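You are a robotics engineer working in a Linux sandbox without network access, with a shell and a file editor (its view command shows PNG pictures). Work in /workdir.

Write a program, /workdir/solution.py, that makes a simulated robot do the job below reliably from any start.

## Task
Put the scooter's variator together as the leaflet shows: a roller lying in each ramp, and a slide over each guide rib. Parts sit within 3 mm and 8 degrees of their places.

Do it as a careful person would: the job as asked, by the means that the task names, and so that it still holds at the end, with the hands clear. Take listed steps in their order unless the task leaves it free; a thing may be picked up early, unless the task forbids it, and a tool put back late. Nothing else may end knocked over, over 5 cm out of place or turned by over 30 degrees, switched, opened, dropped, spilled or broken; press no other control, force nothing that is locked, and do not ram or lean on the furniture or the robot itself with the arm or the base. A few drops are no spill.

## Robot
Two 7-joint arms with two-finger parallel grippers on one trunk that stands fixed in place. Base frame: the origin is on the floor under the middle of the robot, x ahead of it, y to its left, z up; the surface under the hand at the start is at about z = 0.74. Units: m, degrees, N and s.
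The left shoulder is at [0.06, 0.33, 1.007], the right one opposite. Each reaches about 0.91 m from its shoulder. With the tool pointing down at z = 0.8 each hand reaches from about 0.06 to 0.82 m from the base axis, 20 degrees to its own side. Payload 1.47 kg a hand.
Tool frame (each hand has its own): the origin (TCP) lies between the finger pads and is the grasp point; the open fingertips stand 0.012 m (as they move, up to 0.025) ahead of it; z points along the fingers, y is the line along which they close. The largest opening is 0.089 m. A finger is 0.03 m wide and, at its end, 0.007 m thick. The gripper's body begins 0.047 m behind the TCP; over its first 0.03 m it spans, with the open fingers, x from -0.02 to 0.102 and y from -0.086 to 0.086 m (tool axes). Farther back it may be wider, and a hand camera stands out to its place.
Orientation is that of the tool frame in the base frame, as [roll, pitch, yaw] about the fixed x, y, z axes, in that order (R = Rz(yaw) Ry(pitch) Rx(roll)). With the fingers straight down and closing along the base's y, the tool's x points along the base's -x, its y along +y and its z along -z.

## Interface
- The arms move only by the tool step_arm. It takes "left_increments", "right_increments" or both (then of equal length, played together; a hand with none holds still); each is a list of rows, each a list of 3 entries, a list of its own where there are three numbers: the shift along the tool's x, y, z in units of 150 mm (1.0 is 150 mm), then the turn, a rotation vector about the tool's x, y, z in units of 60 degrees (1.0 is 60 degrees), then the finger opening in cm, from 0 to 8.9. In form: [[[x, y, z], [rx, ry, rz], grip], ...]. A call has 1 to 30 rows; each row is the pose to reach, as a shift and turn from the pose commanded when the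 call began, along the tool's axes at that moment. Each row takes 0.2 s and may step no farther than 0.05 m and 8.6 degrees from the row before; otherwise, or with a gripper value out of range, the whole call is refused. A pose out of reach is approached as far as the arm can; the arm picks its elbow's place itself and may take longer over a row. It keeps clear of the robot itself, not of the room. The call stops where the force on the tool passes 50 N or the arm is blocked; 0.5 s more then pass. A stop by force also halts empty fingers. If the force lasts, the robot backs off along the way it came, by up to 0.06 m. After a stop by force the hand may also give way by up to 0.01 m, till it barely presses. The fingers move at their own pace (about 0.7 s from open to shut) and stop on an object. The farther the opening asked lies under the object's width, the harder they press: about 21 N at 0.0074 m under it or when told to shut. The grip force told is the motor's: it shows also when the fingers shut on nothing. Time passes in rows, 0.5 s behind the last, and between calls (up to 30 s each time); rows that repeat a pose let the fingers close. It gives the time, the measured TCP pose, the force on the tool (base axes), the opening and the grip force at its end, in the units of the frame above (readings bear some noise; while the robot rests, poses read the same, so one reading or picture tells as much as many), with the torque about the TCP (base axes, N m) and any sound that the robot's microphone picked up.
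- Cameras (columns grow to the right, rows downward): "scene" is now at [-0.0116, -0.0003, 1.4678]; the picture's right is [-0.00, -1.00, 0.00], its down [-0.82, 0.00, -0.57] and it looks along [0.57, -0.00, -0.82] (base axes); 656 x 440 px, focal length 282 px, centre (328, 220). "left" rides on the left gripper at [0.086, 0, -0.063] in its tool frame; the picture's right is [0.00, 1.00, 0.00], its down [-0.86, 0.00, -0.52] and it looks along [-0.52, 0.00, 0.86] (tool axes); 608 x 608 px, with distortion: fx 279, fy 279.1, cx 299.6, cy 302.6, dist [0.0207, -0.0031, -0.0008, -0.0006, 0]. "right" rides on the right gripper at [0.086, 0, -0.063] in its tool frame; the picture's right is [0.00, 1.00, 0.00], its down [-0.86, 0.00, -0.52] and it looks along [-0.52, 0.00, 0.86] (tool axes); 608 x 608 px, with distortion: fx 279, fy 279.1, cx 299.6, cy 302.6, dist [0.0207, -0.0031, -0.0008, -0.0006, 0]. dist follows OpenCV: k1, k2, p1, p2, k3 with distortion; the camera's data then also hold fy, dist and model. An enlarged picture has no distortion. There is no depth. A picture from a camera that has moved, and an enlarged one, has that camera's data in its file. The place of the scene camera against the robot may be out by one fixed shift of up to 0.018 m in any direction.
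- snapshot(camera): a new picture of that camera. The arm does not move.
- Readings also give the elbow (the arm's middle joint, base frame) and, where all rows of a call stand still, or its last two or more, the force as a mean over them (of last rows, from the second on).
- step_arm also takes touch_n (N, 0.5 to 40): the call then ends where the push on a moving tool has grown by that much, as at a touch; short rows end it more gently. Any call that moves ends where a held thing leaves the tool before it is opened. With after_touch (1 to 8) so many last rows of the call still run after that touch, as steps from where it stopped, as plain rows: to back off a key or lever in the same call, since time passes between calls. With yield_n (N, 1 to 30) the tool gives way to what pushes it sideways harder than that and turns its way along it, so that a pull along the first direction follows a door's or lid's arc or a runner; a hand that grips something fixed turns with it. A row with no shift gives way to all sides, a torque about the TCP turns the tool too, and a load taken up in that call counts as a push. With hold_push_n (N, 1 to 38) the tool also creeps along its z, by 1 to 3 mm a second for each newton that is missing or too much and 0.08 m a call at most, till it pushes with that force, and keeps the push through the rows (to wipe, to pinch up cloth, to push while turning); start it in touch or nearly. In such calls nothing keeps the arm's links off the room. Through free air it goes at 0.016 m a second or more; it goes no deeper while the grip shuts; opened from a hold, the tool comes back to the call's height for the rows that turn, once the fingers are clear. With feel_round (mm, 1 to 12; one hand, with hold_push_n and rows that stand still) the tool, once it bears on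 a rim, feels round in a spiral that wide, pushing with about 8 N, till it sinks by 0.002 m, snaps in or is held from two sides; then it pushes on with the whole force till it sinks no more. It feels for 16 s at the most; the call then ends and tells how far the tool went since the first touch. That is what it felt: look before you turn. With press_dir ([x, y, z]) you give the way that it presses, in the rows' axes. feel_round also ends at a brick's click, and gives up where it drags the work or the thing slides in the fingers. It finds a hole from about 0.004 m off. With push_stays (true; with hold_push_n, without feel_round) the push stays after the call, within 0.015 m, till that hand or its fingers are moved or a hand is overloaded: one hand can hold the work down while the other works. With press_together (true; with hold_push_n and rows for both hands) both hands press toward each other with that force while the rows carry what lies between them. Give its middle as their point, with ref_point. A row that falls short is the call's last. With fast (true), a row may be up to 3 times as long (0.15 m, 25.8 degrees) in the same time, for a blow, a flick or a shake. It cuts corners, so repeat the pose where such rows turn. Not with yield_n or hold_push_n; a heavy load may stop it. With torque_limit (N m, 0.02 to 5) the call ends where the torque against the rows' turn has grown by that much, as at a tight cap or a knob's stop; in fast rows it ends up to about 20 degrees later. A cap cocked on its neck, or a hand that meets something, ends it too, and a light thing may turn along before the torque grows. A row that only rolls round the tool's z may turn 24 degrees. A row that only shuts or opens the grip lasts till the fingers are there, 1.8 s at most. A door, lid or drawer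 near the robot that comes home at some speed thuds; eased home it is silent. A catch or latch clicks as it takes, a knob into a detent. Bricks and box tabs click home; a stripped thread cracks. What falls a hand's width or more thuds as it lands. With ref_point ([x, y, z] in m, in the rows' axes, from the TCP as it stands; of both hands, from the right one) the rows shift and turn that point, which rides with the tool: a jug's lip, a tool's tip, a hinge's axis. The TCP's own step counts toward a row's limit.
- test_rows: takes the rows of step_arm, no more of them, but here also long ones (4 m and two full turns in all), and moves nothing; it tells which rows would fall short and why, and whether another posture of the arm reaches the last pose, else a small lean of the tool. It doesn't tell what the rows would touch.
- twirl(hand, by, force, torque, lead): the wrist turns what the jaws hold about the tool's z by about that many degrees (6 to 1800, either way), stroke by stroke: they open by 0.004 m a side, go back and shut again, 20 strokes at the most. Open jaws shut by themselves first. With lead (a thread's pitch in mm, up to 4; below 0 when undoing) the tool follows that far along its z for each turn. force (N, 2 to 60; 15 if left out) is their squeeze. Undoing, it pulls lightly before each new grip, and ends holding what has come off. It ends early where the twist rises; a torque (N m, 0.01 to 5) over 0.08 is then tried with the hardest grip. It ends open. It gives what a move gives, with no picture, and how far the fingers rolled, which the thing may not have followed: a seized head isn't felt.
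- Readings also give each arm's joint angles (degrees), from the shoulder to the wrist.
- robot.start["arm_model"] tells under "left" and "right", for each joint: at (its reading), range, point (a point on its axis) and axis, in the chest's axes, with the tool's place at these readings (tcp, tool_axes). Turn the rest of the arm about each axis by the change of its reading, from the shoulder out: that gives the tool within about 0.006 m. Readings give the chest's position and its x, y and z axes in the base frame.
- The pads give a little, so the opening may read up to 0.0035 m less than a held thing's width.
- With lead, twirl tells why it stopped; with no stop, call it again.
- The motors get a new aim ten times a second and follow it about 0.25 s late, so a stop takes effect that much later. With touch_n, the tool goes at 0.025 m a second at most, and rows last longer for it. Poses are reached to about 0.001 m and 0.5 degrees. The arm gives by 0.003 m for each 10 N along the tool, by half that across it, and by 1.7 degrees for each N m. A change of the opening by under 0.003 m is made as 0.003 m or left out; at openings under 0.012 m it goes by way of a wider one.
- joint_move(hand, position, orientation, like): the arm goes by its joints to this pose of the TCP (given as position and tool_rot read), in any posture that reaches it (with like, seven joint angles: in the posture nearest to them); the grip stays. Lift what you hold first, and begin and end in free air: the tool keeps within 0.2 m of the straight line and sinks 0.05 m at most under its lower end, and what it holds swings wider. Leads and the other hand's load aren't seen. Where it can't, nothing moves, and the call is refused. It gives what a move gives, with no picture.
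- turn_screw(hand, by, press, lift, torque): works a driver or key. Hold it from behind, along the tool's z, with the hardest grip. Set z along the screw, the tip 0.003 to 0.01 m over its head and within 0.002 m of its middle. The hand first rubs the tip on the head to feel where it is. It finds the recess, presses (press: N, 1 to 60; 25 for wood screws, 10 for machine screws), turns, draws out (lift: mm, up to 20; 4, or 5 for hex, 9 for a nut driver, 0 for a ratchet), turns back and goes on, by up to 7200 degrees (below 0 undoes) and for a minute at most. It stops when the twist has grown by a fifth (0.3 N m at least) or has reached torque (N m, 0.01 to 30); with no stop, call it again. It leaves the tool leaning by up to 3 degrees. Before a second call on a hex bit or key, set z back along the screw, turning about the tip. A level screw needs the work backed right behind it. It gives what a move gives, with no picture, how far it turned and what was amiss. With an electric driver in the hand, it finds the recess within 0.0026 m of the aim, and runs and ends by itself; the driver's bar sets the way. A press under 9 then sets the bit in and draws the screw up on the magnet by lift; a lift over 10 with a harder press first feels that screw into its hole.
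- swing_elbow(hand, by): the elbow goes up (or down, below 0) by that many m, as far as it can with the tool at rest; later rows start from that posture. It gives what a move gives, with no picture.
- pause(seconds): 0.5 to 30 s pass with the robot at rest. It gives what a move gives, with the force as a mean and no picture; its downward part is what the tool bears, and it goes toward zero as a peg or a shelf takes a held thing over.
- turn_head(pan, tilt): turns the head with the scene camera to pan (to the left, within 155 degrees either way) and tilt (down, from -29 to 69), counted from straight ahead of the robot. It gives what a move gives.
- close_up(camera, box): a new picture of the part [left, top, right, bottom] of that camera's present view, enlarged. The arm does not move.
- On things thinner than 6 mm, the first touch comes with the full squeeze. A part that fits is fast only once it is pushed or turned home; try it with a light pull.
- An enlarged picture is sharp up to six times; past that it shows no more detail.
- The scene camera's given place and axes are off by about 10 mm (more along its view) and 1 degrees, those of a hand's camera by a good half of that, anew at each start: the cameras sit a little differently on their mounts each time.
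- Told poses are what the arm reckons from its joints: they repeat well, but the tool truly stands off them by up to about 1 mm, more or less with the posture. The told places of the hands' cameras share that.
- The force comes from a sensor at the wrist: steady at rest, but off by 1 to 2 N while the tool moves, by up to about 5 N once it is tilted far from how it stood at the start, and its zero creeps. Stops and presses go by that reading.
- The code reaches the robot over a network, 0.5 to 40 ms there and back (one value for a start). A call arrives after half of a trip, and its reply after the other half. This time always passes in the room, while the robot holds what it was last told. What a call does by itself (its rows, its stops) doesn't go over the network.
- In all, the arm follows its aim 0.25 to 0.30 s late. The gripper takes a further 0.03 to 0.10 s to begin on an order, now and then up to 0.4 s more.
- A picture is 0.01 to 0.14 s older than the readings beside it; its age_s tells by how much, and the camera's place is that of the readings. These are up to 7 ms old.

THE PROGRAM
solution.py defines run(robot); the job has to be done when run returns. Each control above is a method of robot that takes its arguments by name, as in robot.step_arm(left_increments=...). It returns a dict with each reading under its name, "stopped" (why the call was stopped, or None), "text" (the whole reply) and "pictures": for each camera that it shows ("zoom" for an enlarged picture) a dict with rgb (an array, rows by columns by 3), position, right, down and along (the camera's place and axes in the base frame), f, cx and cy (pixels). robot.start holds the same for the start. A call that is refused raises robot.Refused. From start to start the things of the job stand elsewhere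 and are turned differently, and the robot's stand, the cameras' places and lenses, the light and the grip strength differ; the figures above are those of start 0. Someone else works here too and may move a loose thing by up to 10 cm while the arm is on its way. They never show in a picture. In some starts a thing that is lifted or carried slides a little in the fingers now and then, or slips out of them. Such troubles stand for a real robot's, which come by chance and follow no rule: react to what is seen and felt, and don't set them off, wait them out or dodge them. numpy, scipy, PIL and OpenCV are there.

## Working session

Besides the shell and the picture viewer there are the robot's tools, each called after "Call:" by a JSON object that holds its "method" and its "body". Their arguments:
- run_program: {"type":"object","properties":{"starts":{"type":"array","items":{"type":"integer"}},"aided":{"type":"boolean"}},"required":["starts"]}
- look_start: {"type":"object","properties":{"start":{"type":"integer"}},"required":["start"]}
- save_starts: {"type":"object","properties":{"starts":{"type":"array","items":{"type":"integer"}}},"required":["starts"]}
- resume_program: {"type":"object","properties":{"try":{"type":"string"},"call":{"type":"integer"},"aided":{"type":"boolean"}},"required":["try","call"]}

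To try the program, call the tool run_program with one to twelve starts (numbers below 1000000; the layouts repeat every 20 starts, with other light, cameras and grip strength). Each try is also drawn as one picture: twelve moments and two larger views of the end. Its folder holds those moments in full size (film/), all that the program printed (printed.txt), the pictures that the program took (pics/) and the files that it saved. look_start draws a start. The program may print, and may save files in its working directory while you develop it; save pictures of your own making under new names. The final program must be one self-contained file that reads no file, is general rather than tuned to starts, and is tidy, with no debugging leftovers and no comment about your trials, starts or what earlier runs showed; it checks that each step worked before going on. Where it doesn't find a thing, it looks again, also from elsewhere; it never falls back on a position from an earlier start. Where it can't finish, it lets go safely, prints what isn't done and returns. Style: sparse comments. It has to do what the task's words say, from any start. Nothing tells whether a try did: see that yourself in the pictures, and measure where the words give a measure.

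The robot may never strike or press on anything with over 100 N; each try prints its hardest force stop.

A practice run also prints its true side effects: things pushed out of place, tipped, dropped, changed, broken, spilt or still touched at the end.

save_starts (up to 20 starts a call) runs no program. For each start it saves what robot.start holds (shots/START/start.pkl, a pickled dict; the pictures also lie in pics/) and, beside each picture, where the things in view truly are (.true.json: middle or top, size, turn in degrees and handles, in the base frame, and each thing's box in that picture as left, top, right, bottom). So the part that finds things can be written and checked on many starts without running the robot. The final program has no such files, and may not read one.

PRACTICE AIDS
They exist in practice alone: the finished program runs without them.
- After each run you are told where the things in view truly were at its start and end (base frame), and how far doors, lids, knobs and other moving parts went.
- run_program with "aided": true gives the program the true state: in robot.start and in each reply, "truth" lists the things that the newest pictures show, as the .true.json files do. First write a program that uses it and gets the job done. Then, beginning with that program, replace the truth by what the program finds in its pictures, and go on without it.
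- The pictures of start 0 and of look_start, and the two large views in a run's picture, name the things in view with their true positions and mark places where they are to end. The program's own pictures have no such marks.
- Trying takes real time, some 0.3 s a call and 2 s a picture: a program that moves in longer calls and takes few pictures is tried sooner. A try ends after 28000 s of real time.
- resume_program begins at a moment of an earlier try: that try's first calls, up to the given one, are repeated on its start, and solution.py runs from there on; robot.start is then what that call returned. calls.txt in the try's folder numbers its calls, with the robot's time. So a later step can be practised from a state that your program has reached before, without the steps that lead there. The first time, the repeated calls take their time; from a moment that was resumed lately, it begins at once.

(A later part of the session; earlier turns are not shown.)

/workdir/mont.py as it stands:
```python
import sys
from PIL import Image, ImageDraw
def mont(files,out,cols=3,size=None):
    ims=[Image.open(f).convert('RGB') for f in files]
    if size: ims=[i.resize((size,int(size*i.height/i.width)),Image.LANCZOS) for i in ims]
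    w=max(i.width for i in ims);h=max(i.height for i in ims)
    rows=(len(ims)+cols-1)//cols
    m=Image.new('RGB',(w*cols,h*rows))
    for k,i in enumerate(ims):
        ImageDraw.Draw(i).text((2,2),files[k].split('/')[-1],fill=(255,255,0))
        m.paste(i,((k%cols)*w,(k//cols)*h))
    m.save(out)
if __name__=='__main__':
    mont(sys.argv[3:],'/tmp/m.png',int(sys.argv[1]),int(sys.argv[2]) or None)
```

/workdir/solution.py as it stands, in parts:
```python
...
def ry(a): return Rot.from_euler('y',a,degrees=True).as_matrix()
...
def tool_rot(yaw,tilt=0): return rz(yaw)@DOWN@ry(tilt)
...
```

View /tmp/m.png

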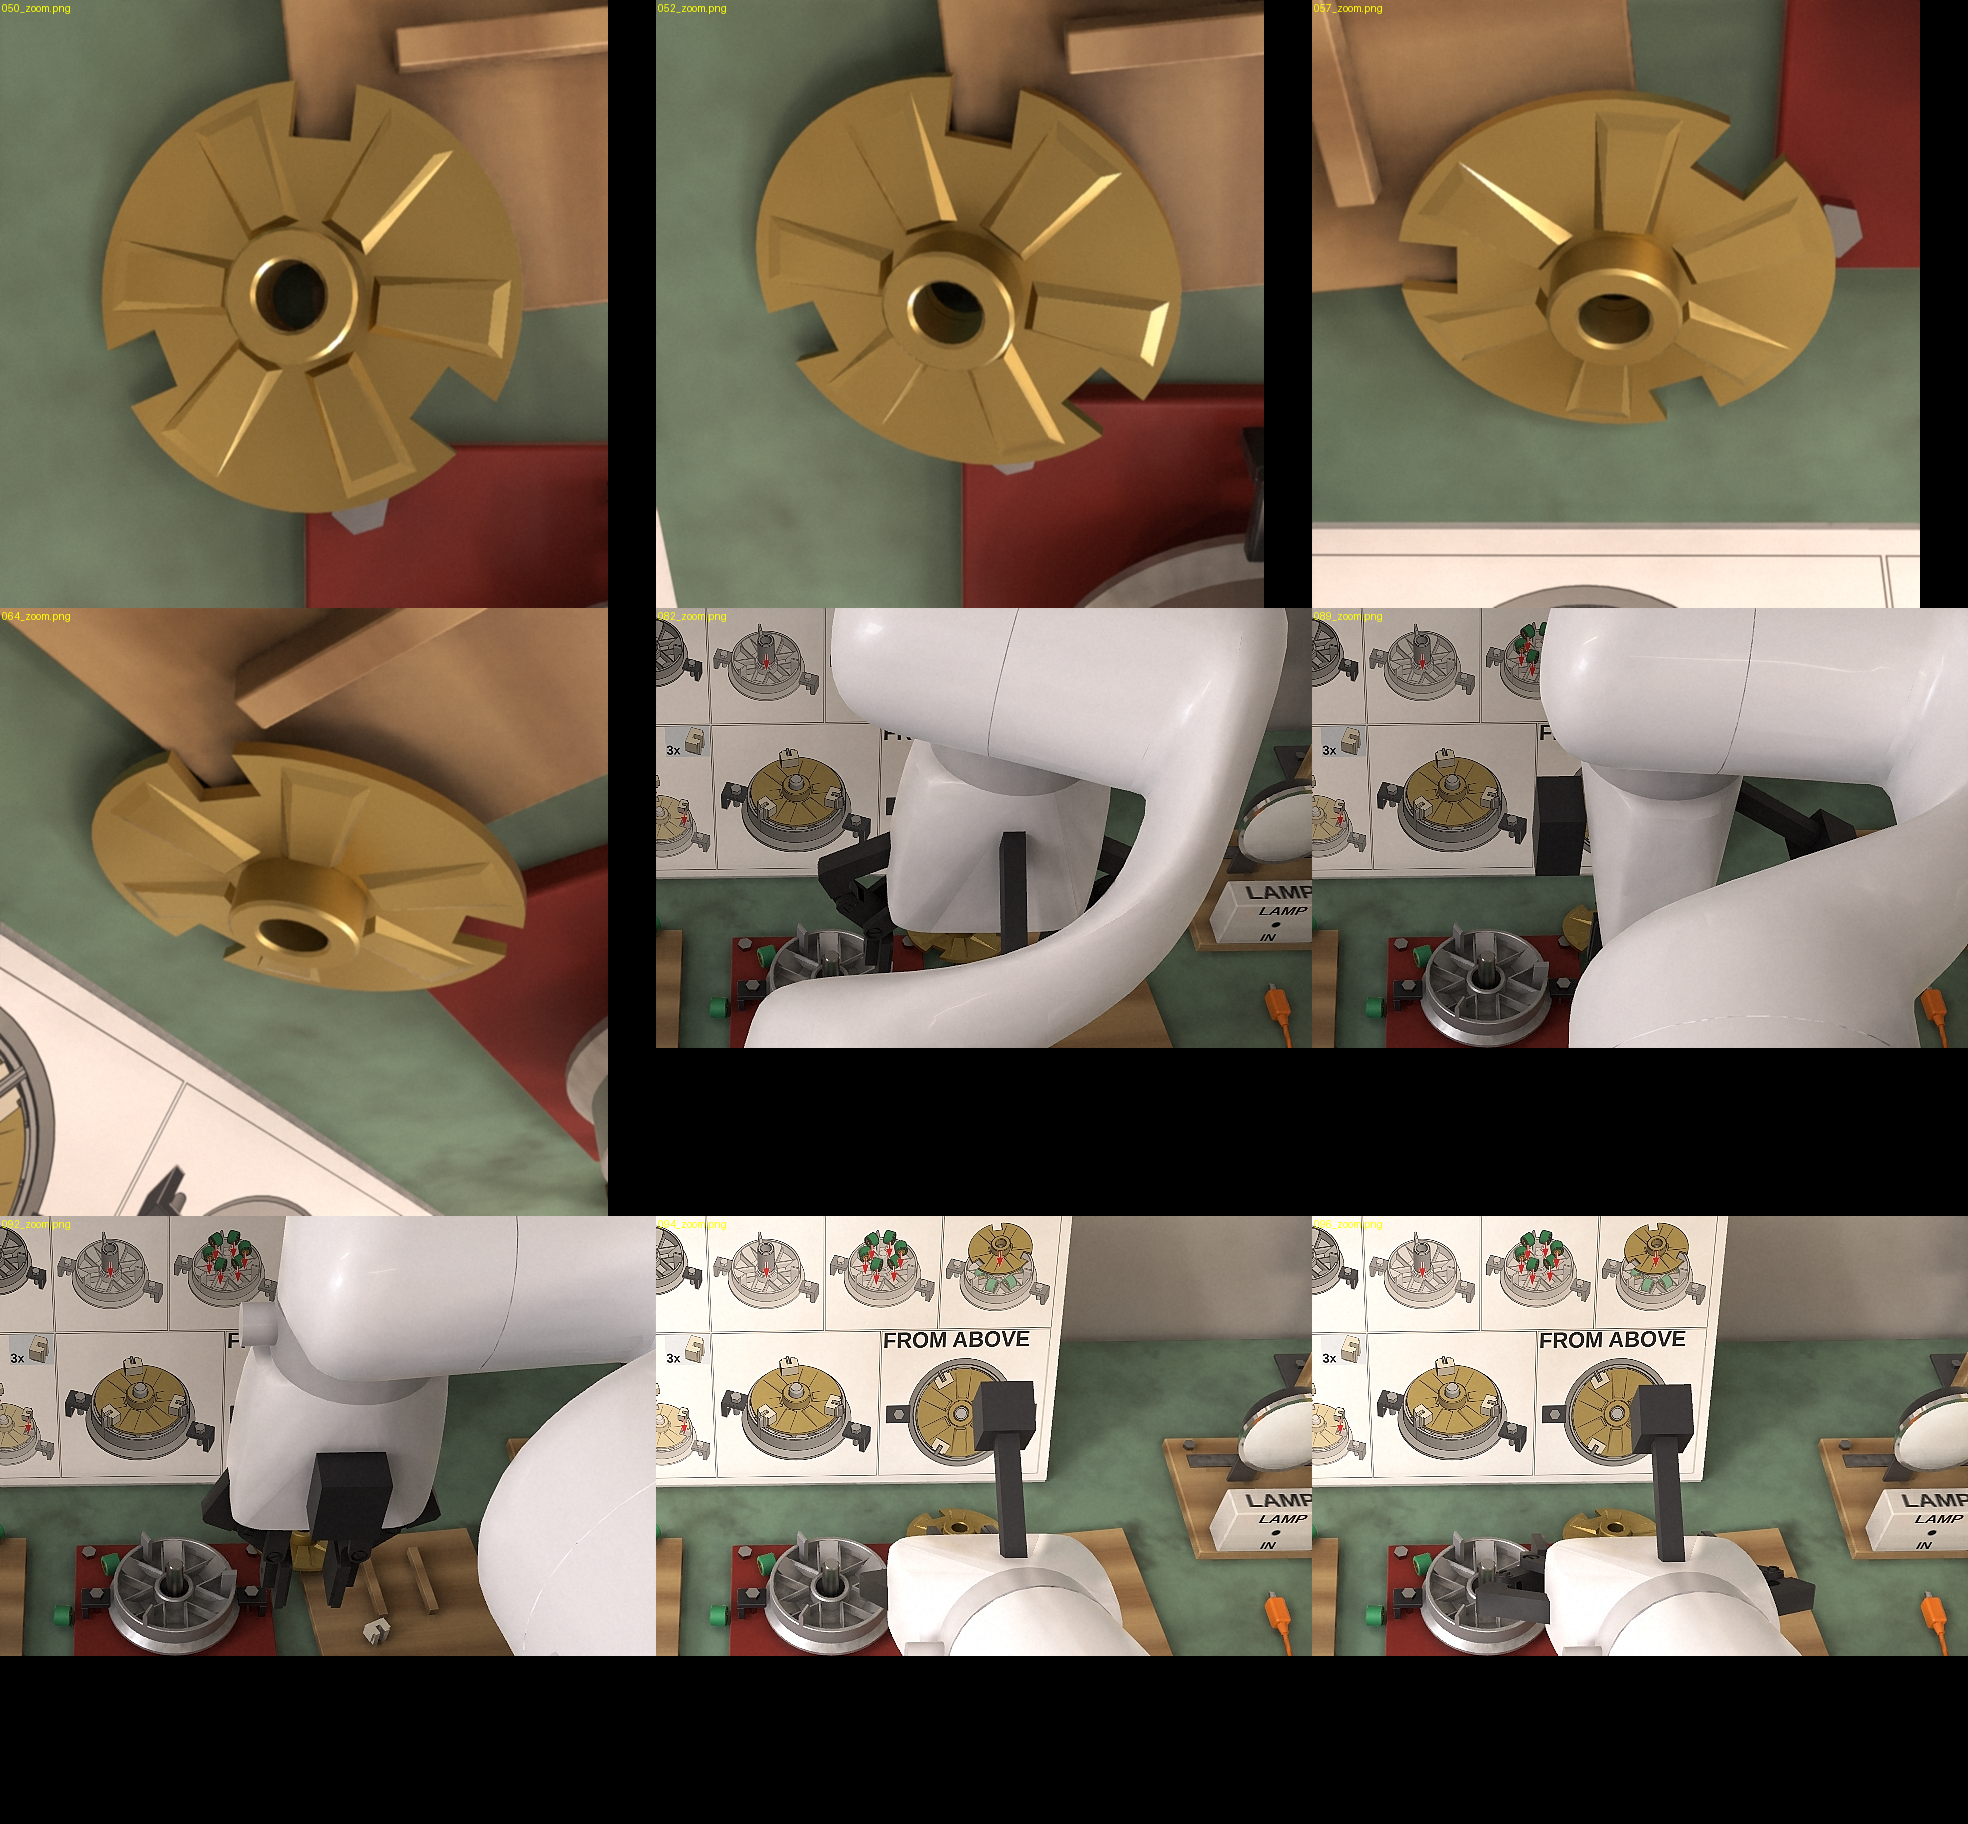

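```bash
cd /workdir/dev; cat > geo.py <<'E'
import numpy as np, cv2, pickle
from scipy.spatial.transform import Rotation as Rot
from scipy.optimize import least_squares
from scipy.ndimage import map_coordinates
np.set_printoptions(suppress=True,precision=2,linewidth=160)
def load(run,tag): return [l for l in pickle.load(open(f'/workdir/runs/{run}/log.pkl','rb')) if l['tag']==tag]
def cam(l,ex,d=None):
    p=l['pic'];R=np.array([p['right'],p['down'],p['along']]).T
    u,_,vt=np.linalg.svd(R);R=u@vt
    c=p['position']*1000+R@ex[:3]; R=R@Rot.from_rotvec(ex[3:6],degrees=True).as_matrix()
    if d is not None: c=c+d
    return c,R,p['f']*(1+(ex[6]/100 if len(ex)>6 else 0)),p['cx']-.5,p['cy']-.5
def proj(C,P):
    q=(P-C[0])@C[1]
    return q[...,:2]/q[...,2:]*C[2]+[C[3],C[4]]
def circle(r,z,n=None,a0=0,a1=360):
    n=n or 48
    a=np.radians(a0+(np.arange(n)+.5)/n*(a1-a0));c,s=np.cos(a),np.sin(a)
    return np.c_[r*c,r*s,z+0*a,-s,c,0*a]
def line(a,b,n=8):
    a=np.array(a,float);b=np.array(b,float);t=(np.arange(n)+1)/(n+1)
    return np.c_[a+t[:,None]*(b-a),np.tile((b-a)/np.linalg.norm(b-a),(n,1))]
def xf(E,R,t=0): return np.c_[E[:,:3]@R.T+t,E[:,3:]@R.T]
def rz(a): return Rot.from_euler('z',a,degrees=True).as_matrix()
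def mirror(E): return np.r_[E,E*[1,-1,1,1,-1,1]]
def search(img,uv,n,rng,thr=3):
    s=np.arange(-rng-2,rng+2.01,.5);t=np.c_[-n[:,1],n[:,0]]
    prof=0
    for k in (-2,0,2):
        g=(uv+k*t)[:,None]+s[None,:,None]*n[:,None]
        prof=prof+cv2.remap(img,g[...,0].astype('f4'),g[...,1].astype('f4'),cv2.INTER_CUBIC,borderMode=cv2.BORDER_REPLICATE)/3
    g=np.linalg.norm(prof[:,2:]-prof[:,:-2],axis=2);s=s[1:-1]
    pk=(g[:,1:-1]>=g[:,2:])&(g[:,1:-1]>g[:,:-2])&(g[:,1:-1]>thr)
    sc=pk*np.sqrt(g[:,1:-1])*np.exp(-.5*(s[1:-1]/(rng*.6))**2)
    i=sc.argmax(1)+1;r=np.arange(len(i));ok=sc.max(1)>0
    a,b,c=g[r,i-1],g[r,i],g[r,i+1]
    off=s[i]+.5*.5*(a-c)/np.minimum(a-2*b+c,-1e-6)*ok
    h,w=img.shape[:2];ok&=(uv>3).all(1)&(uv<[w-4,h-4]).all(1)
    return off,ok
def visible(inside,P,eye,start=.6):
    d=eye-P;d/=np.linalg.norm(d,axis=1)[:,None]
    s=np.r_[np.arange(start,10,.3),np.arange(10,90,.8)]
    return ~inside(P[:,None]+s[None,:,None]*d[:,None]).any(1)
class Fit:
    """par: dict name->value; model(par,eye)->E ; inside(par,P); pose(par,i)->(R,t); cams(par,i)"""
    def __init__(s,views,par,model,inside,pose,cams,prior={}):
        s.__dict__.update(locals());s.imgs=[cv2.GaussianBlur(l['pic']['rgb'].astype('f4'),(0,0),.8) for l in views];s.p0=dict(par)
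    def geom(s,par,i):
        R,t=s.pose(par,i);C=s.cams(par,i);eye=R.T@(C[0]-t);E=s.model(par,eye)
        return E,xf(E,R,t),C,eye
    def step(s,free,rng):
        obs=[]
        for i in range(len(s.views)):
            E,W,C,eye=s.geom(s.par,i);uv=proj(C,W[:,:3]);t=proj(C,W[:,:3]+.01*W[:,3:])-uv
            tn=np.linalg.norm(t,axis=1);t/=tn[:,None];n=np.c_[-t[:,1],t[:,0]]
            off,ok=search(s.imgs[i],uv,n,rng);ok&=visible(lambda P:s.inside(s.par,P),E[:,:3],eye)&(tn>.2*np.median(tn))
            obs.append((ok,uv+off[:,None]*n,n))
        def res(x,pri=True):
            par=dict(s.par);par.update(zip(free,x));out=[]
            for i,(ok,q,n) in enumerate(obs):
                _,W,C,_=s.geom(par,i);out.append(((proj(C,W[ok,:3])-q[ok])*n[ok]).sum(1))
            r=np.concatenate(out)
            if not pri: return r
            c=max(.4,rng/5);r=np.sign(r)*c*np.sqrt(np.log1p((r/c)**2))
            return np.r_[r,[(par[k]-s.p0[k])/s.prior.get(k,s.prior.get(k.split('_')[0],5)) for k in free]]
        o=least_squares(res,[s.par[k] for k in free],max_nfev=6,method='trf',diff_step=None)
        s.par.update(zip(free,o.x));r=res(o.x,False)
        print('rng',rng,'n',len(r),'med',np.median(abs(r)).round(3),'in1',(abs(r)<1).mean().round(2))
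    def show(s,keys=None): print({k:round(float(v),2) for k,v in s.par.items() if (keys is None or k in keys)})
    def draw(s,idx,crop=None,zoom=1,cols=3):
        ims=[]
        for i in idx:
            im=s.views[i]['pic']['rgb'][...,::-1].copy();E,W,C,eye=s.geom(s.par,i)
            im=cv2.resize(im,None,fx=zoom,fy=zoom,interpolation=cv2.INTER_CUBIC)
            uv=(proj(C,W[:,:3])[visible(lambda P:s.inside(s.par,P),E[:,:3],eye)]+.5)*zoom-.5
            for u,v in uv: cv2.circle(im,(int(u*16),int(v*16)),14,(255,0,255),-1,cv2.LINE_AA,4)
            if crop:
                c=((uv.min(0)+uv.max(0))/2);im=cv2.getRectSubPix(im,(crop,crop),tuple(np.round(c)+.5))
            ims.append(im)
        while len(ims)%cols: ims.append(ims[0]*0)
        cv2.imwrite('/tmp/m.png',np.vstack([np.hstack(ims[k:k+cols]) for k in range(0,len(ims),cols)]))
E
cat > g1.py <<'E'
from geo import *
V=load('003_start0','H')
for l in V[:2]+load('004_start0','H')[:1]:
    p=l['pic'];print(l['R'].T@(p['position']-l['p'])*1000,(l['R'].T@np.array([p['right'],p['down'],p['along']]).T).round(4).tolist(),p['f'],p['cx'],p['cy'],l['box'])
ob={0:{'s':(339,375),'pp':(564,426),'cm':(70,286)},2:{'s':(343,373),'pp':(128,450),'mp':(529,449)},4:{'s':(345,376),'mp':(97,429),'mm':(570,428),'cp':(75,287)},
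7:{'s':(342,302),'pp':(101,559),'mp':(560,558),'mm':(565,22),'cm':(333,27),'cp':(333,556)},8:{'s':(341,300),'pp':(527,577),'cm':(77,229),'cp':(583,359)},9:{'s':(336,414),'cm':(66,280)}}
names=['s','pp','mp','mm','cm','cp']
def res(x):
    P=dict(zip(names,x[6:].reshape(-1,3)))
    return np.concatenate([proj(cam(V[i],x[:6]),P[k])-uv for i,o in ob.items() for k,uv in o.items()]+[x[:3]/5,x[3:6]/.6])
o=least_squares(res,np.r_[np.zeros(6),np.tile([537,-35,760],6)])
print(o.x[:6],o.x[6:].reshape(-1,3),o.fun)
E
python3 g1.py
```

```text
[ 86.7    0.19 -63.1 ] [[0.0009, -0.8554, -0.518], [1.0, 0.0006, 0.0008], [-0.0004, -0.518, 0.8554]] 813.8 304.0 303.9 [195, 198, 404, 407]
[ 86.44   0.52 -62.85] [[-0.0004, -0.8556, -0.5178], [1.0, -0.0001, -0.0006], [0.0004, -0.5178, 0.8555]] 813.8 306.9 306.7 [194, 197, 403, 406]
[ 85.99  -0.05 -62.85] [[-0.0005, -0.8562, -0.5167], [1.0, -0.0009, 0.0005], [-0.0008, -0.5167, 0.8562]] 813.8 306.9 303.9 [194, 198, 403, 407]
[-8.22 -0.64 -7.28 -0.77  0.05  0.1 ] [[ 536.32  -35.25  812.55]
 [ 604.29   42.71  750.81]
 [ 470.16   41.51  752.25]
 [ 470.81 -112.81  753.21]
 [ 537.21 -104.67  773.36]
 [ 536.94   33.29  774.14]] [ 0.93 -1.19  0.7   0.39 -0.8   0.44 -0.95 -0.51 -0.29 -0.46  0.08  0.27 -1.44  1.08 -0.71 -0.11 -0.17  0.01 -0.67 -0.02  1.18 -2.5   0.91 -0.3   0.1  -0.82
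 -0.03 -0.15  0.91  1.9   0.74 -1.61 -0.98  1.76 -0.13  0.49 -1.36  0.48  0.73  0.84  1.17  0.41  0.07 -0.26 -1.64 -0.13 -1.46 -1.29  0.08  0.16]
```

```bash
cd /workdir/dev; cat > g2.py <<'E'
from geo import *
V=load('003_start0','H');ex=np.array([-8.22,-0.64,-7.28,-0.77,0.05,0.1])
def tri(o):
    r=least_squares(lambda x:np.concatenate([proj(cam(V[i],ex),x)-uv for i,uv in o.items()]),[537,-35,770]);return r.x-[537,-35,740],abs(r.fun).max().round(1)
print('rib -y top outer',tri({0:(105,350),7:(337,60),4:(577,350),2:(341,124),9:(111,378)}))
print('rib -y top inner',tri({0:(160,352),7:(337,121),4:(524,350),2:(342,178),9:(163,379)}))
print('wall V tip -y',tri({0:(255,300),7:(335,217),4:(415,300),2:(337,224)}))
print('wall V tip +y',tri({0:(412,300),7:(335,369),4:(261,301)}))
print('clamp corner',tri({0:(31,304),2:(378,55),9:(24,262)}))
print('ramp foot',tri({7:(450,265),2:(451,268)}),tri({7:(450,326),2:(448,313)}))
print('base corner',tri({0:(590,443),2:(101,464),7:(67,591)}))
E
python3 g2.py
```

```text
rib -y top outer (array([  0.06, -54.01,  62.81]), np.float64(2.2))
rib -y top inner (array([  0.06, -41.57,  62.66]), np.float64(5.9))
wall V tip -y (array([ -0.18, -20.35,  40.38]), np.float64(2.4))
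wall V tip +y (array([-0.2 , 18.97, 40.9 ]), np.float64(2.7))
clamp corner (array([ -9.11, -69.63,  45.57]), np.float64(37.2))
ramp foot (array([-29.12,  -8.21,  39.81]), np.float64(0.8)) (array([-30.14,   7.58,  35.9 ]), np.float64(0.1))
base corner (array([79.23, 89.63,  5.22]), np.float64(0.9))
```

```bash
cd /workdir/dev; cat > g3.py <<'E'
from geo import *
V=load('003_start0','H')
par=dict(hx=537,hy=-35,hz=740,yaw=-90,e0=-8.2,e1=-.6,e2=-7.3,e3=-.77,e4=.05,e5=.1,e6=0,
 Ro=51,Ri=48,zr=41,Hi=12.8,Ho=15.2,zh=42,gi=8.2,go=9.7,zw=40.6,r0=39,r1=51,rt=1.8,rtt=.8,zt=62.7,zt2=60,Rs=5,zs=72.5,Rsp=7.4,Rk=56,zk=22,zc=30,bx=90,by=80,zb=8,rf=31,zf=30)
def model(p,eye):
    g=type('o',(),p)
    E=[circle(g.Ro,g.zr,90),circle(g.Ri,g.zr,90),circle(g.Hi,g.zh),circle(g.Ho,g.zh),circle(g.Rs,g.zs,24),circle(g.Rk,g.zk,90),circle(g.Ro,g.zc,90)]
    for k in range(6):
        E.append(xf(np.r_[mirror(np.r_[line([20,g.gi,g.zw],[46,g.gi,g.zw]),line([20,g.go,g.zw],[46,g.go,g.zw])]),line([g.rf,-7,g.zf],[g.rf,7,g.zf],6)],rz(30+60*k)))
    for k in range(3):
        E.append(xf(mirror(np.r_[line([g.r0,g.rtt,g.zt],[g.r1,g.rtt,g.zt]),line([g.r0,g.rt,g.zt2],[g.r1,g.rt,g.zt2]),line([g.r0,g.rt,42],[g.r0,g.rt,g.zt2]),line([g.r1,g.rt,42],[g.r1,g.rt,g.zt2])]),rz(120*k)))
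    a=np.degrees(np.arctan2(eye[1],eye[0]));d=np.hypot(*eye[:2]);b=np.degrees(np.arccos(min(1,7.4/d)))
    for s in(-1,1): E.append(xf(line([g.Rsp,0,45],[g.Rsp,0,66]),rz(a+s*b)))
    E+=[mirror(line([-80,g.by,g.zb],[80,g.by,g.zb],20))]
    return np.concatenate(E)
def inside(p,P):
    g=type('o',(),p);r=np.hypot(P[...,0],P[...,1]);a=np.arctan2(P[...,1],P[...,0]);z=P[...,2];m=.15
    a6=(a%(np.pi/3))-np.pi/6;a3=(a+np.pi/3)%(2*np.pi/3)-np.pi/3
    y6=abs(r*np.sin(a6))
    return ((r<g.Ro-m)&(r>g.Ri+m)&(z<g.zr-m))|((r<g.Ro-m)&(z<g.zf-1))|((r<g.Ho)&(z<g.zh-m))|((r<g.Rsp-m)&(z<g.zs-3))|((r<g.Ri)&(r>16)&(y6>g.gi)&(y6<g.go)&(z<g.zw-m))|((r>g.r0+m)&(r<g.r1-m)&(abs(r*np.sin(a3))<g.rt-m)&(z<g.zt2))
pose=lambda p,i:(rz(p['yaw']),np.array([p['hx'],p['hy'],p['hz']]))
for i in range(len(V)):
    for k in range(3): par[f'd_{i}{k}']=0
cams=lambda p,i:cam(V[i],np.array([p[f'e{k}'] for k in range(7)]),np.array([p[f'd_{i}{k}'] for k in range(3)]))
if __name__=='__main__':
    F=Fit(V,par,model,inside,pose,cams,dict(d=.03,e6=.1))
    base=[k for k in par if k not in('hz','e6') and k[:2]!='d_']
    for r in (12,8,8,5,5,3,3): F.step(base,r)
    F.show(base)
    F.draw([0,2,4,7,9,10]);pickle.dump(F.par,open('h.pkl','wb'))
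E
time python3 g3.py
```

```text
rng 12 n 8024 med 1.859 in1 0.31
rng 8 n 7825 med 0.983 in1 0.51
rng 8 n 7863 med 0.946 in1 0.52
rng 5 n 7696 med 0.775 in1 0.6
rng 5 n 7785 med 0.757 in1 0.61
rng 3 n 7510 med 0.644 in1 0.66
rng 3 n 7505 med 0.617 in1 0.67
{'hx': 536.75, 'hy': -35.46, 'yaw': -90.59, 'e0': -6.7, 'e1': 0.19, 'e2': 1.46, 'e3': -0.55, 'e4': -0.24, 'e5': 0.75, 'Ro': 48.62, 'Ri': 47.92, 'zr': 45.02, 'Hi': 12.25, 'Ho': 13.5, 'zh': 41.71, 'gi': 8.78, 'go': 10.03, 'zw': 40.99, 'r0': 39.58, 'r1': 51.31, 'rt': 2.15, 'rtt': 0.89, 'zt': 61.42, 'zt2': 58.43, 'Rs': 5.57, 'zs': 71.62, 'Rsp': 7.09, 'Rk': 53.37, 'zk': 19.12, 'zc': 36.73, 'bx': 90.0, 'by': 76.05, 'zb': 6.85, 'rf': 29.97, 'zf': 30.26}
real	0m22.183s
user	0m25.918s
sys	0m0.220s
```

View /tmp/m.png

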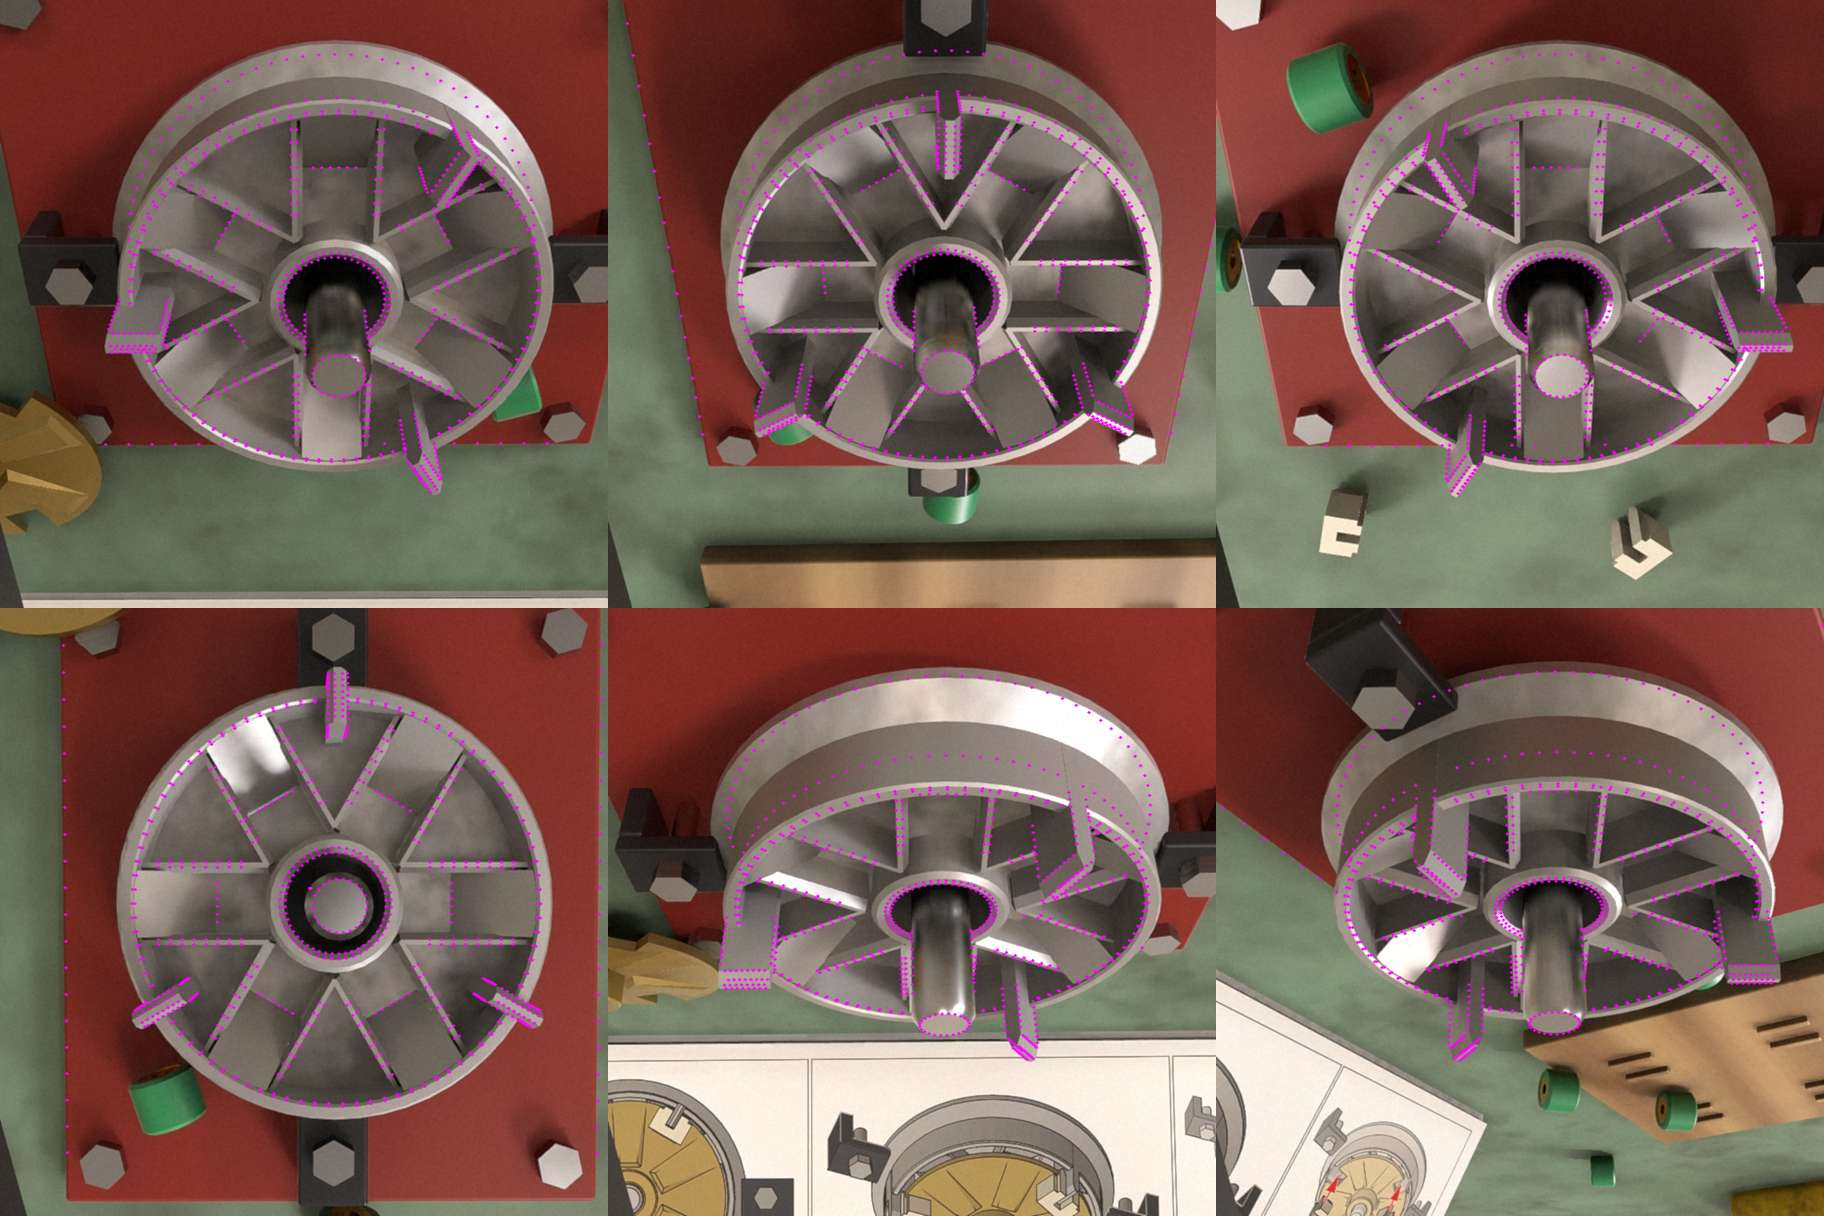

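```bash
cd /workdir
cat > dev/a_motion.py <<'E'
import cv2
import numpy as np
from scipy.spatial.transform import Rotation

# Lengths are in mm and angles in degrees.
EX, EY, EZ = np.eye(3)
DOWN = np.diag([-1.0, 1.0, -1.0])


class Trouble(Exception):
    pass


def vec(*values):
    return np.array(values, float)


def norm(v):
    return np.linalg.norm(v, axis=-1)


def unit(v):
    return v / np.maximum(norm(v), 1e-12)[..., None]


def wrap(angle, period=360):
    return (angle + period / 2) % period - period / 2


def heading(v):
    return np.degrees(np.arctan2(v[1], v[0]))


def angle_between(a, b):
    return np.degrees(np.arccos(np.clip(unit(a) @ unit(b), -1, 1)))


def turn(rotvec):
    return cv2.Rodrigues(np.radians(np.asarray(rotvec, float)))[0]


def turn_of(R):
    return Rotation.from_matrix(R).as_rotvec(degrees=True)


def swing(a, b):
    """The rotation vector of the shortest turn from direction a to direction b."""
    return unit(np.cross(a, b)) * angle_between(a, b)


def hand_axes(yaw, tilt=0.0):
    """Fingers down, turned by yaw; a positive tilt raises the camera's side."""
    return turn(EZ * yaw) @ DOWN @ turn(EY * tilt)


class Pose:
    def __init__(self, R=None, p=(0, 0, 0)):
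        self.R = np.eye(3) if R is None else R
        self.p = np.array(p, float)

    def __matmul__(self, other):
        return Pose(self.R @ other.R, self.R @ other.p + self.p)

    def __call__(self, points):
        return points @ self.R.T + self.p

    def local(self, points):
        return (points - self.p) @ self.R

    def inverse(self):
        return Pose(self.R.T, -self.p @ self.R)

    def shifted(self, by):
        return Pose(self.R, self.p + by)


class Chain:
    """One arm's joints, for telling beforehand which poses it reaches with the elbow up."""

    def __init__(self, model, chest):
        self.at = np.array(model["at"])
        self.range = np.array(model["range"])
        self.points = chest(1000 * np.array(model["point"]))
        self.axes = unit(np.array(model["axis"]) @ chest.R.T)
        self.tool = chest @ Pose(np.array(model["tool_axes"]).T, 1000 * np.array(model["tcp"]))
        self.shoulder = self.points[0]
        self.rest = vec(0, 15, 0, 110, 0, 55, 0)
        self.rest_heading = heading(self.forward(self.rest)[0].p - self.shoulder)

    def forward(self, q):
        move, points, axes = Pose(), [], []
        for point, axis, change in zip(self.points, self.axes, q - self.at):
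            points.append(move(point))
            axes.append(move.R @ axis)
            R = turn(axis * change)
            move = move @ Pose(R, point - R @ point)
        return move @ self.tool, np.array(points), np.array(axes)

    def solve(self, pose):
        q = self.rest.copy()
        q[0] = wrap(heading(pose.p - self.shoulder) - self.rest_heading) * np.sign(self.axes[0, 2])
        used = [0, 1, 3, 4, 5]
        for _ in range(25):
            tool, points, axes = self.forward(q)
            along = tool.R[:, 2]
            error = np.r_[(pose.p - tool.p) / 300, pose.R[:, 2] - along]
            if norm(error) < 2e-3:
                q[6] = turn_of(pose.R @ tool.R.T) @ axes[6]
                return q
            jacobian = np.c_[np.cross(axes, tool.p - points) / 300, np.cross(axes, along)][used]
            step = np.degrees(np.linalg.solve(jacobian @ jacobian.T + 1e-3 * np.eye(5), jacobian @ error))
            q[used] += step * min(1, 25 / abs(step).max())
        return None

    def reaches(self, pose):
        q = self.solve(pose)
        if q is None or q[3] < 32 or q[5] < 8:
            return False
        spare = np.minimum(q - self.range[:, 0], self.range[:, 1] - q)
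        return bool(spare.min() > 8 and spare[6] > 14)


class Arm:
    def __init__(self, robot, name):
        self.robot, self.name = robot, name
        start = robot.start
        chest = Pose(np.array(start["chest axes"]).T, 1000 * np.array(start["chest position"]))
        self.chain = Chain(start["arm_model"][name], chest)
        self.read(start)
        self.opening = min(89.0, self.gap + 0.2)

    def read(self, reply):
        name = self.name
        R = Rotation.from_euler("xyz", reply[name + "_tool_rot"], degrees=True).as_matrix()
        self.pose = Pose(R, 1000 * np.array(reply[name + "_position"]))
        self.joints = np.array(reply[name + "_joint angles"])
        self.force = np.array(reply[name + "_wrist_force"])
        self.gap = 1000 * reply[name + "_finger_gap"]
        self.squeeze = reply[name + "_finger_force"]
        self.reply = reply
        return reply["stopped"]

    def play(self, poses, **options):
        """Run through poses, in as few calls as may be; gives the reason of a stop."""
        origin = self.pose
        while poses:
            rows = []
            for pose in poses[:30]:
                step = origin.inverse() @ pose
                rotvec = turn_of(step.R)
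                if norm(rotvec) > 170:
                    break
                rows.append([(step.p / 150).tolist(), (rotvec / 60).tolist(), float(self.opening) / 10])
            stopped = self.read(self.robot.step_arm(**{self.name + "_increments": rows}, **options))
            if stopped:
                return stopped
            origin, poses = poses[len(rows) - 1], poses[len(rows):]
        return None

    def line(self, start, end, stride=40.0, roll_hint=0.0):
        """Poses along a straight line; the roll about the tool's z takes the way round nearest to the hint."""
        lean = swing(start.R[:, 2], end.R[:, 2])
        roll = turn_of((turn(lean) @ start.R).T @ end.R)[2]
        roll = roll_hint + wrap(roll - roll_hint)
        count = int(max(1, np.ceil(norm(end.p - start.p) / stride), np.ceil(np.hypot(norm(lean), roll) / 8.2)))
        return [Pose(turn(lean * t) @ start.R @ turn(EZ * roll * t), start.p + t * (end.p - start.p))
                for t in np.arange(1, count + 1) / count]

    def roll_to(self, pose):
        q = self.chain.solve(pose)
        if q is None:
            return 0.0
        return (q[6] - self.joints[6]) * np.sign(self.chain.axes[6] @ self.chain.tool.R[:, 2])

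    def move(self, pose, stride=40.0, rest=0, **options):
        return self.play(self.line(self.pose, pose, stride, self.roll_to(pose)) + [pose] * rest, **options)

    def set_opening(self, opening, rest=1):
        self.opening = opening
        return self.play([self.pose] * (1 + rest))
E
cat > dev/x_log.py <<'E'

import pickle
np.set_printoptions(suppress=True,precision=2,linewidth=160)
LOG=[]
CAM=vec(86,0,-63)
CAMR=np.array([[0,1,0],[-.8562,0,-.5167],[-.5167,0,.8562]]).T
def shot(a,pt=None,rad=None,box=None,tag=''):
    if pt is not None:
        c=CAMR.T@(a.pose.local(np.array(pt))-CAM)
        u=299.6+279*c[0]/c[2];v=302.6+279*c[1]/c[2];h=min(300,max(51,279*rad/c[2]))
        u=np.clip(u,h,608-h);v=np.clip(v,h,608-h)
        box=[int(u-h),int(v-h),int(u-h)+int(2*h),int(v-h)+int(2*h)]
    if box is None: r=a.robot.snapshot(camera=a.name);pic=r['pictures'][a.name]
    else: r=a.robot.close_up(camera=a.name,box=box);pic=r['pictures']['zoom']
    LOG.append(dict(pic=pic,p=a.pose.p/1000,R=a.pose.R,gap=a.gap/1000,hand=a.name,tag=tag,truth=r.get('truth'),q=a.joints,box=box))
    pickle.dump(LOG,open('log.pkl','wb'))
def st(a,t='',ref=None):
    print(t,a.name,a.reply['t'],a.pose.p if ref is None else (a.pose.p-ref.p,turn_of(ref.R.T@a.pose.R)),a.joints.round(0),a.force,round(a.gap,1),a.squeeze,a.reply['stopped'] or '')
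def view(a,pt,yaw,tilt,dist,off=(0,0,0)):
    R=hand_axes(yaw,tilt);P=Pose(R,np.array(pt)-R@(CAM+CAMR[:,2]*dist)+off)
    if not a.chain.reaches(P): print('no reach',yaw,tilt,dist,a.chain.solve(P));return False
    a.move(P,rest=5);return True
E
cat > dev/e3.py <<'E'
def run(robot):
    L=Arm(robot,'left');A=Arm(robot,'right')
    H=vec(537,-35,780)
    A.move(Pose(hand_axes(-20),[350,-420,1020]))
    for a,sg in ((L,1),(A,-1)):
        P=Pose(hand_axes(sg*30),[330,sg*130,900])
        a.move(P);st(a,'mv',P)
        for k in range(3): a.read(robot.pause(seconds=.5));st(a,'pause',P)
        a.move(P);st(a,'corr',P);a.read(robot.pause(seconds=.5));st(a,'pause',P)
        print(a.chain.solve(P),a.reply[a.name+'_elbow'])
        if sg>0: a.read(robot.swing_elbow(hand=a.name,by=.1))
        else: a.read(robot.joint_move(hand=a.name,position=list(P.p/1000),orientation=list(Rotation.from_matrix(P.R).as_euler('xyz',degrees=True)),like=list(a.chain.solve(P))))
        st(a,'swing',P);print(a.reply[a.name+'_elbow'])
        for g in (89,60,40,25,14,0):
            a.opening=g;a.move(Pose(P.R,[330,sg*130,772]),rest=4);shot(a,box=[120,200,480,560],tag='F'+a.name)
            if g<30: shot(a,box=[230,290,370,430],tag='F'+a.name)
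            f0=a.force
            a.move(Pose(P.R,[330,sg*130,745]),stride=1,touch_n=4);print('touch',g,a.gap,a.pose.p,a.force-f0,a.reply['stopped'])
            a.move(Pose(P.R,[330,sg*130,780]))
        a.opening=89;a.move(P)
        for yaw,tilt,d,off in ((30,0,190,(0,0,0)),(30,0,330,(0,0,0)),(90,0,250,(80,0,0)),(90,0,250,(-80,0,0)),(90,30,160,(0,0,0)),(180,30,260,(0,0,0)),(180,0,180,(0,0,0)),(270,0,200,(0,0,0)),(240,-25,220,(0,0,0)),(60,-35,300,(0,0,0))):
            if view(a,H,yaw*sg,tilt,d,off): st(a,'v');shot(a,H,70,tag='H'+a.name)
        a.move(a.pose.shifted(EZ*60))
        if sg>0:
            for S,tag,rad in ((vec(351,247,749),'R',20),(vec(431,34,748),'S',20)):
                for yaw,tilt,d in ((28,0,160),(73,30,160),(118,0,160),(167,-30,210),(208,-30,210),(257,-30,210),(298,-30,210)):
                    if view(a,S,yaw,tilt,d): shot(a,S,rad,tag=tag)
                a.move(a.pose.shifted(EZ*100))
            for yaw,tilt in ((180,30),(90,0)):
                if view(a,vec(520,168,749),yaw,tilt,270): shot(a,vec(520,168,749),130,tag='B1')
        else:
            for yaw,tilt in ((-180,30),(-90,0)):
                if view(a,vec(498,-236,749),yaw,tilt,290): shot(a,vec(498,-236,749),150,tag='B2')
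        a.move(Pose(hand_axes(20*sg),[350,420*sg,1020]))
E
cat dev/a_motion.py dev/x_log.py dev/e3.py > solution.py
cd dev; python3 - <<'E'
exec(open('a_motion.py').read())
import pickle,time
class R: start=pickle.load(open('../shots/0/start.pkl','rb'))
np.set_printoptions(suppress=True,precision=1,linewidth=160)
for n,run in (('left','003'),('right','004')):
    a=Arm(R,n)
    for l in pickle.load(open(f'../runs/{run}_start0/log.pkl','rb'))[:12:3]:
        P=a.chain.forward(l['q'])[0];t=time.time();q=a.chain.solve(Pose(l['R'],l['p']*1000))
        print(P.p-l['p']*1000,turn_of(P.R.T@l['R']),l['q'],q,time.time()-t)
for tilt in (0,10,20,30,45):
  print(tilt,[ (d,a.chain.solve(Pose(hand_axes(180,tilt),[60+d,-330,775]))) for d in range(650,900,5) if a.chain.reaches(Pose(hand_axes(180,tilt),[60+d,-330,775]))][-1])
print([d for d in range(100,400,5) if a.chain.reaches(Pose(hand_axes(180,0),[60+d,-330,775]))][0])
for q4 in (10,15,20,25,32,40): 
    q=a.chain.rest.copy();q[3]=q4;print(q4,norm(a.chain.forward(q)[1][4]-a.chain.shoulder))
E
```

```text
[-0.4 -0.7  0.6] [-0.1  0.1 -0. ] [  51.1   27.2  -15.1   94.7    8.1   59.  -146.6] [  38.5   26.5    0.    94.8    0.1   58.7 -141.6] 0.0013949871063232422
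[-0.4 -0.3  0.1] [-0.  -0.  -0.1] [ 62.1  34.8 -30.5  86.9  18.9  63.2 -62.6] [ 38.8  31.2   0.   87.4  -0.1  61.1 -51.3] 0.0007565021514892578
[0.2 0.5 0.4] [0.  0.  0.1] [ 75.7  42.8 -55.   87.9  36.9  68.6  59.1] [35.7 29.6  0.  89.8  0.1 60.4 80.5] 0.0006909370422363281
[-0.5 -0.2  0.1] [ 0.1 -0.  -0.1] [  29.7   67.6  -11.9   26.7   30.5  109.3 -138.4] [  26.9   65.5    0.    30.2   20.3  106.5 -136.5] 0.0012476444244384766
[-0.4  0.6  0.1] [ 0.1 -0.1 -0. ] [  73.9   28.3  -47.5  104.    24.3   58.4 -163.3] [  32.9   20.3    0.   105.    -0.1   54.6 -147.1] 0.0012524127960205078
[-0.2  0.3  0.7] [ 0.1 -0.   0. ] [-20.8  79.8  98.9  92.  -79.3  98.6 -17.3] [ 33.4  25.    0.   97.7  -0.1  57.6 -56.6] 0.0007882118225097656
[-0.1  0.4  0.1] [-0.1  0.   0.1] [ -44.4   69.4   95.7  149.7 -103.6   84.   110. ] [ 41.1  -1.    0.  150.5 -70.5  20.4 106.8] 0.0013093948364257812
[0.1 0.2 0.2] [ 0.1 -0.1 -0. ] [-41.7  68.6  92.3 125.9 -71.1  79.8 123. ] [ 35.9   7.9   0.  132.2  -0.3  40.2  76.2] 0.0007352828979492188
0 (720, array([-0. , 70.9,  0. , 37.1, -0. , 72. ,  0. ]))
10 (765, array([-0. , 75. ,  0. , 32.3, -0. , 62.7,  0. ]))
20 (800, array([-0. , 74.9,  0. , 36.3, -0. , 48.7,  0. ]))
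30 (830, array([-0. , 76.6,  0. , 38.3, -0. , 35.2,  0. ]))
45 (865, array([-0. , 84.2,  0. , 33.1, -0. , 17.6,  0. ]))
255
10 644.6914314742074
15 647.2405603081994
20 648.5660817870494
25 648.6654209251988
32 646.7445956328663
40 641.6163229913648
```

Call:
{"method": "run_program", "body": {"starts": [0]}}

```text
start 0: the program ran to its end; ended at 219 s after 152 calls; force stops 0; side effects: none; picture: runs/005_start0/film.png
truly, at the start (base frame, m): green roller middle [0.532, 0.06, 0.749], turned -6.0 degrees; green roller middle [0.669, 0.274, 0.749], turned -115.0 degrees; green roller middle [0.585, 0.173, 0.758], turned 47.0 degrees; green roller middle [0.619, 0.124, 0.758], turned 41.0 degrees; green roller middle [0.581, 0.018, 0.757], turned -161.0 degrees; green roller middle [0.351, 0.247, 0.749], turned 28.0 degrees; steel sleeve middle [0.336, -0.249, 0.759], turned 44.0 degrees; ramp plate middle [0.613, -0.153, 0.757], turned 24.0 degrees; white slide middle [0.42, -0.067, 0.748], turned 49.0 degrees; white slide middle [0.431, 0.034, 0.748], turned -103.0 degrees; white slide middle [0.504, -0.203, 0.757], turned -155.0 degrees; roller board middle [0.52, 0.168, 0.746], turned -89.0 degrees; slide board middle [0.498, -0.236, 0.748], turned -84.0 degrees; orange plug middle [0.529, -0.418, 0.746], turned -90.0 degrees; orange lead middle [0.419, -0.442, 0.742]; orange plug middle [0.529, -0.466, 0.746], turned -90.0 degrees
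truly, at the end (base frame, m): green roller middle [0.532, 0.06, 0.749], turned -6.0 degrees; green roller middle [0.669, 0.274, 0.749], turned -115.0 degrees; green roller middle [0.585, 0.173, 0.758], turned 47.0 degrees; green roller middle [0.619, 0.124, 0.758], turned 41.0 degrees; green roller middle [0.581, 0.018, 0.757], turned -161.0 degrees; green roller middle [0.351, 0.247, 0.749], turned 28.0 degrees; steel sleeve middle [0.336, -0.249, 0.759], turned 44.0 degrees; ramp plate middle [0.613, -0.153, 0.757], turned 24.0 degrees; white slide middle [0.42, -0.067, 0.748], turned 49.0 degrees; white slide middle [0.431, 0.034, 0.748], turned -103.0 degrees; white slide middle [0.504, -0.203, 0.757], turned -155.0 degrees; orange lead middle [0.419, -0.442, 0.742]; perished brown damper middle [0.417, 0.505, 0.753], turned -20.0 degrees; yellow lead middle [0.419, -0.558, 0.742]; orange plug middle [0.529, -0.418, 0.746], turned -90.0 degrees; orange plug middle [0.529, -0.466, 0.746], turned -90.0 degrees
113.46] [0.055, -0.415, 1.2919]
swing right 139.4 (array([-0.6, -0.2, -0.3]), array([-0.1, -0.1, -0.1])) [  37.  -21.   -0.  150.   -0.   51. -113.] [-0.7 -0.2 -0.4] 88.8 0.1 
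[0.014, -0.3639, 1.2991]
touch 89 88.8 [ 330.6 -129.7  752.7] [-0.4 -0.2  1.1] stopped in row 24 (right hand): the force on the tool changed by as much as was asked; the commanded pose now lies on the row's line, as far along as the tool got
touch 60 60.0 [ 330.1 -129.9  761.3] [ 0.  -0.4  0.5] stopped in row 14 (right hand): the force on the tool changed by as much as was asked; the commanded pose now lies on the row's line, as far along as the tool got
touch 40 40.0 [ 330.1 -129.5  764.4] [0.  0.  1.1] stopped in row 10 (right hand): the force on the tool changed by as much as was asked; the commanded pose now lies on the row's line, as far along as the tool got
touch 25 24.8 [ 330.5 -129.5  765.6] [ 0.  -0.5  0.7] stopped in row 9 (right hand): the force on the tool changed by as much as was asked; the commanded pose now lies on the row's line, as far along as the tool got
touch 14 14.0 [ 330.2 -130.2  765.5] [ 0.1  0.3 -0.2] stopped in row 10 (right hand): the force on the tool changed by as much as was asked; the commanded pose now lies on the row's line, as far along as the tool got
touch 0 0.0 [ 330.4 -130.5  764.9] [ 0.  -0.2  0.5] stopped in row 9 (right hand): the force on the tool changed by as much as was asked; the commanded pose now lies on the row's line, as far along as the tool got
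v right 176.2 [526.7 -29.7 879.2] [  33.   21.    0.  104.   -0.   55. -117.] [ 0.1  0.1 -0.3] 88.8 0.1 
v right 178.6 [463.9   7.8 999.4] [  36.   10.    4.  100.   -1.   71. -110.] [ 0.  -0.2  0. ] 88.8 0.1 
v right 181.8 [616.9   7.9 931.4] [ 36.  39.  -7.  67.   5.  74. -61.] [-0.2  0.   0. ] 88.8 0.1 
v right 184.2 [456.9   8.8 930.8] [ 45.  12.  -5. 109.   1.  60. -50.] [ 0.   0.1 -0.2] 88.8 0.1 
v right 186.6 [536.9 -75.  842.2] [  22.   18.   -1.  119.   47.   41. -106.] [-0.4 -0.1 -0.5] 88.8 0.1 
v right 190.6 [499.5 -35.1 942.5] [ 51.   0. -13. 129. -36.  31.  66.] [ 0.   0.4 -0.5] 88.8 0.0 
v right 192.9 [544.  -34.9 871.1] [ 44.  25. -14. 101.   7.  55.  27.] [-0.2  0.  -0.2] 88.8 0.1 
v right 196.8 [537.  -53.1 888.1] [ 54.  22. -27. 104.  12.  56. 112.] [-0.3  0.2 -0.2] 88.8 0.1 
v right 199.3 [ 575.8 -101.9  882. ] [ 29.  28. -17.  95.  35.  69.  57.] [-0.3 -0.3 -0.3] 88.8 0.1 
v right 206.5 [453.9 110.2 898.7] [ 60.  42.  -0.  71. -30.  87. -53.] [ 0.2  0.  -0.2] 88.8 0.0
```

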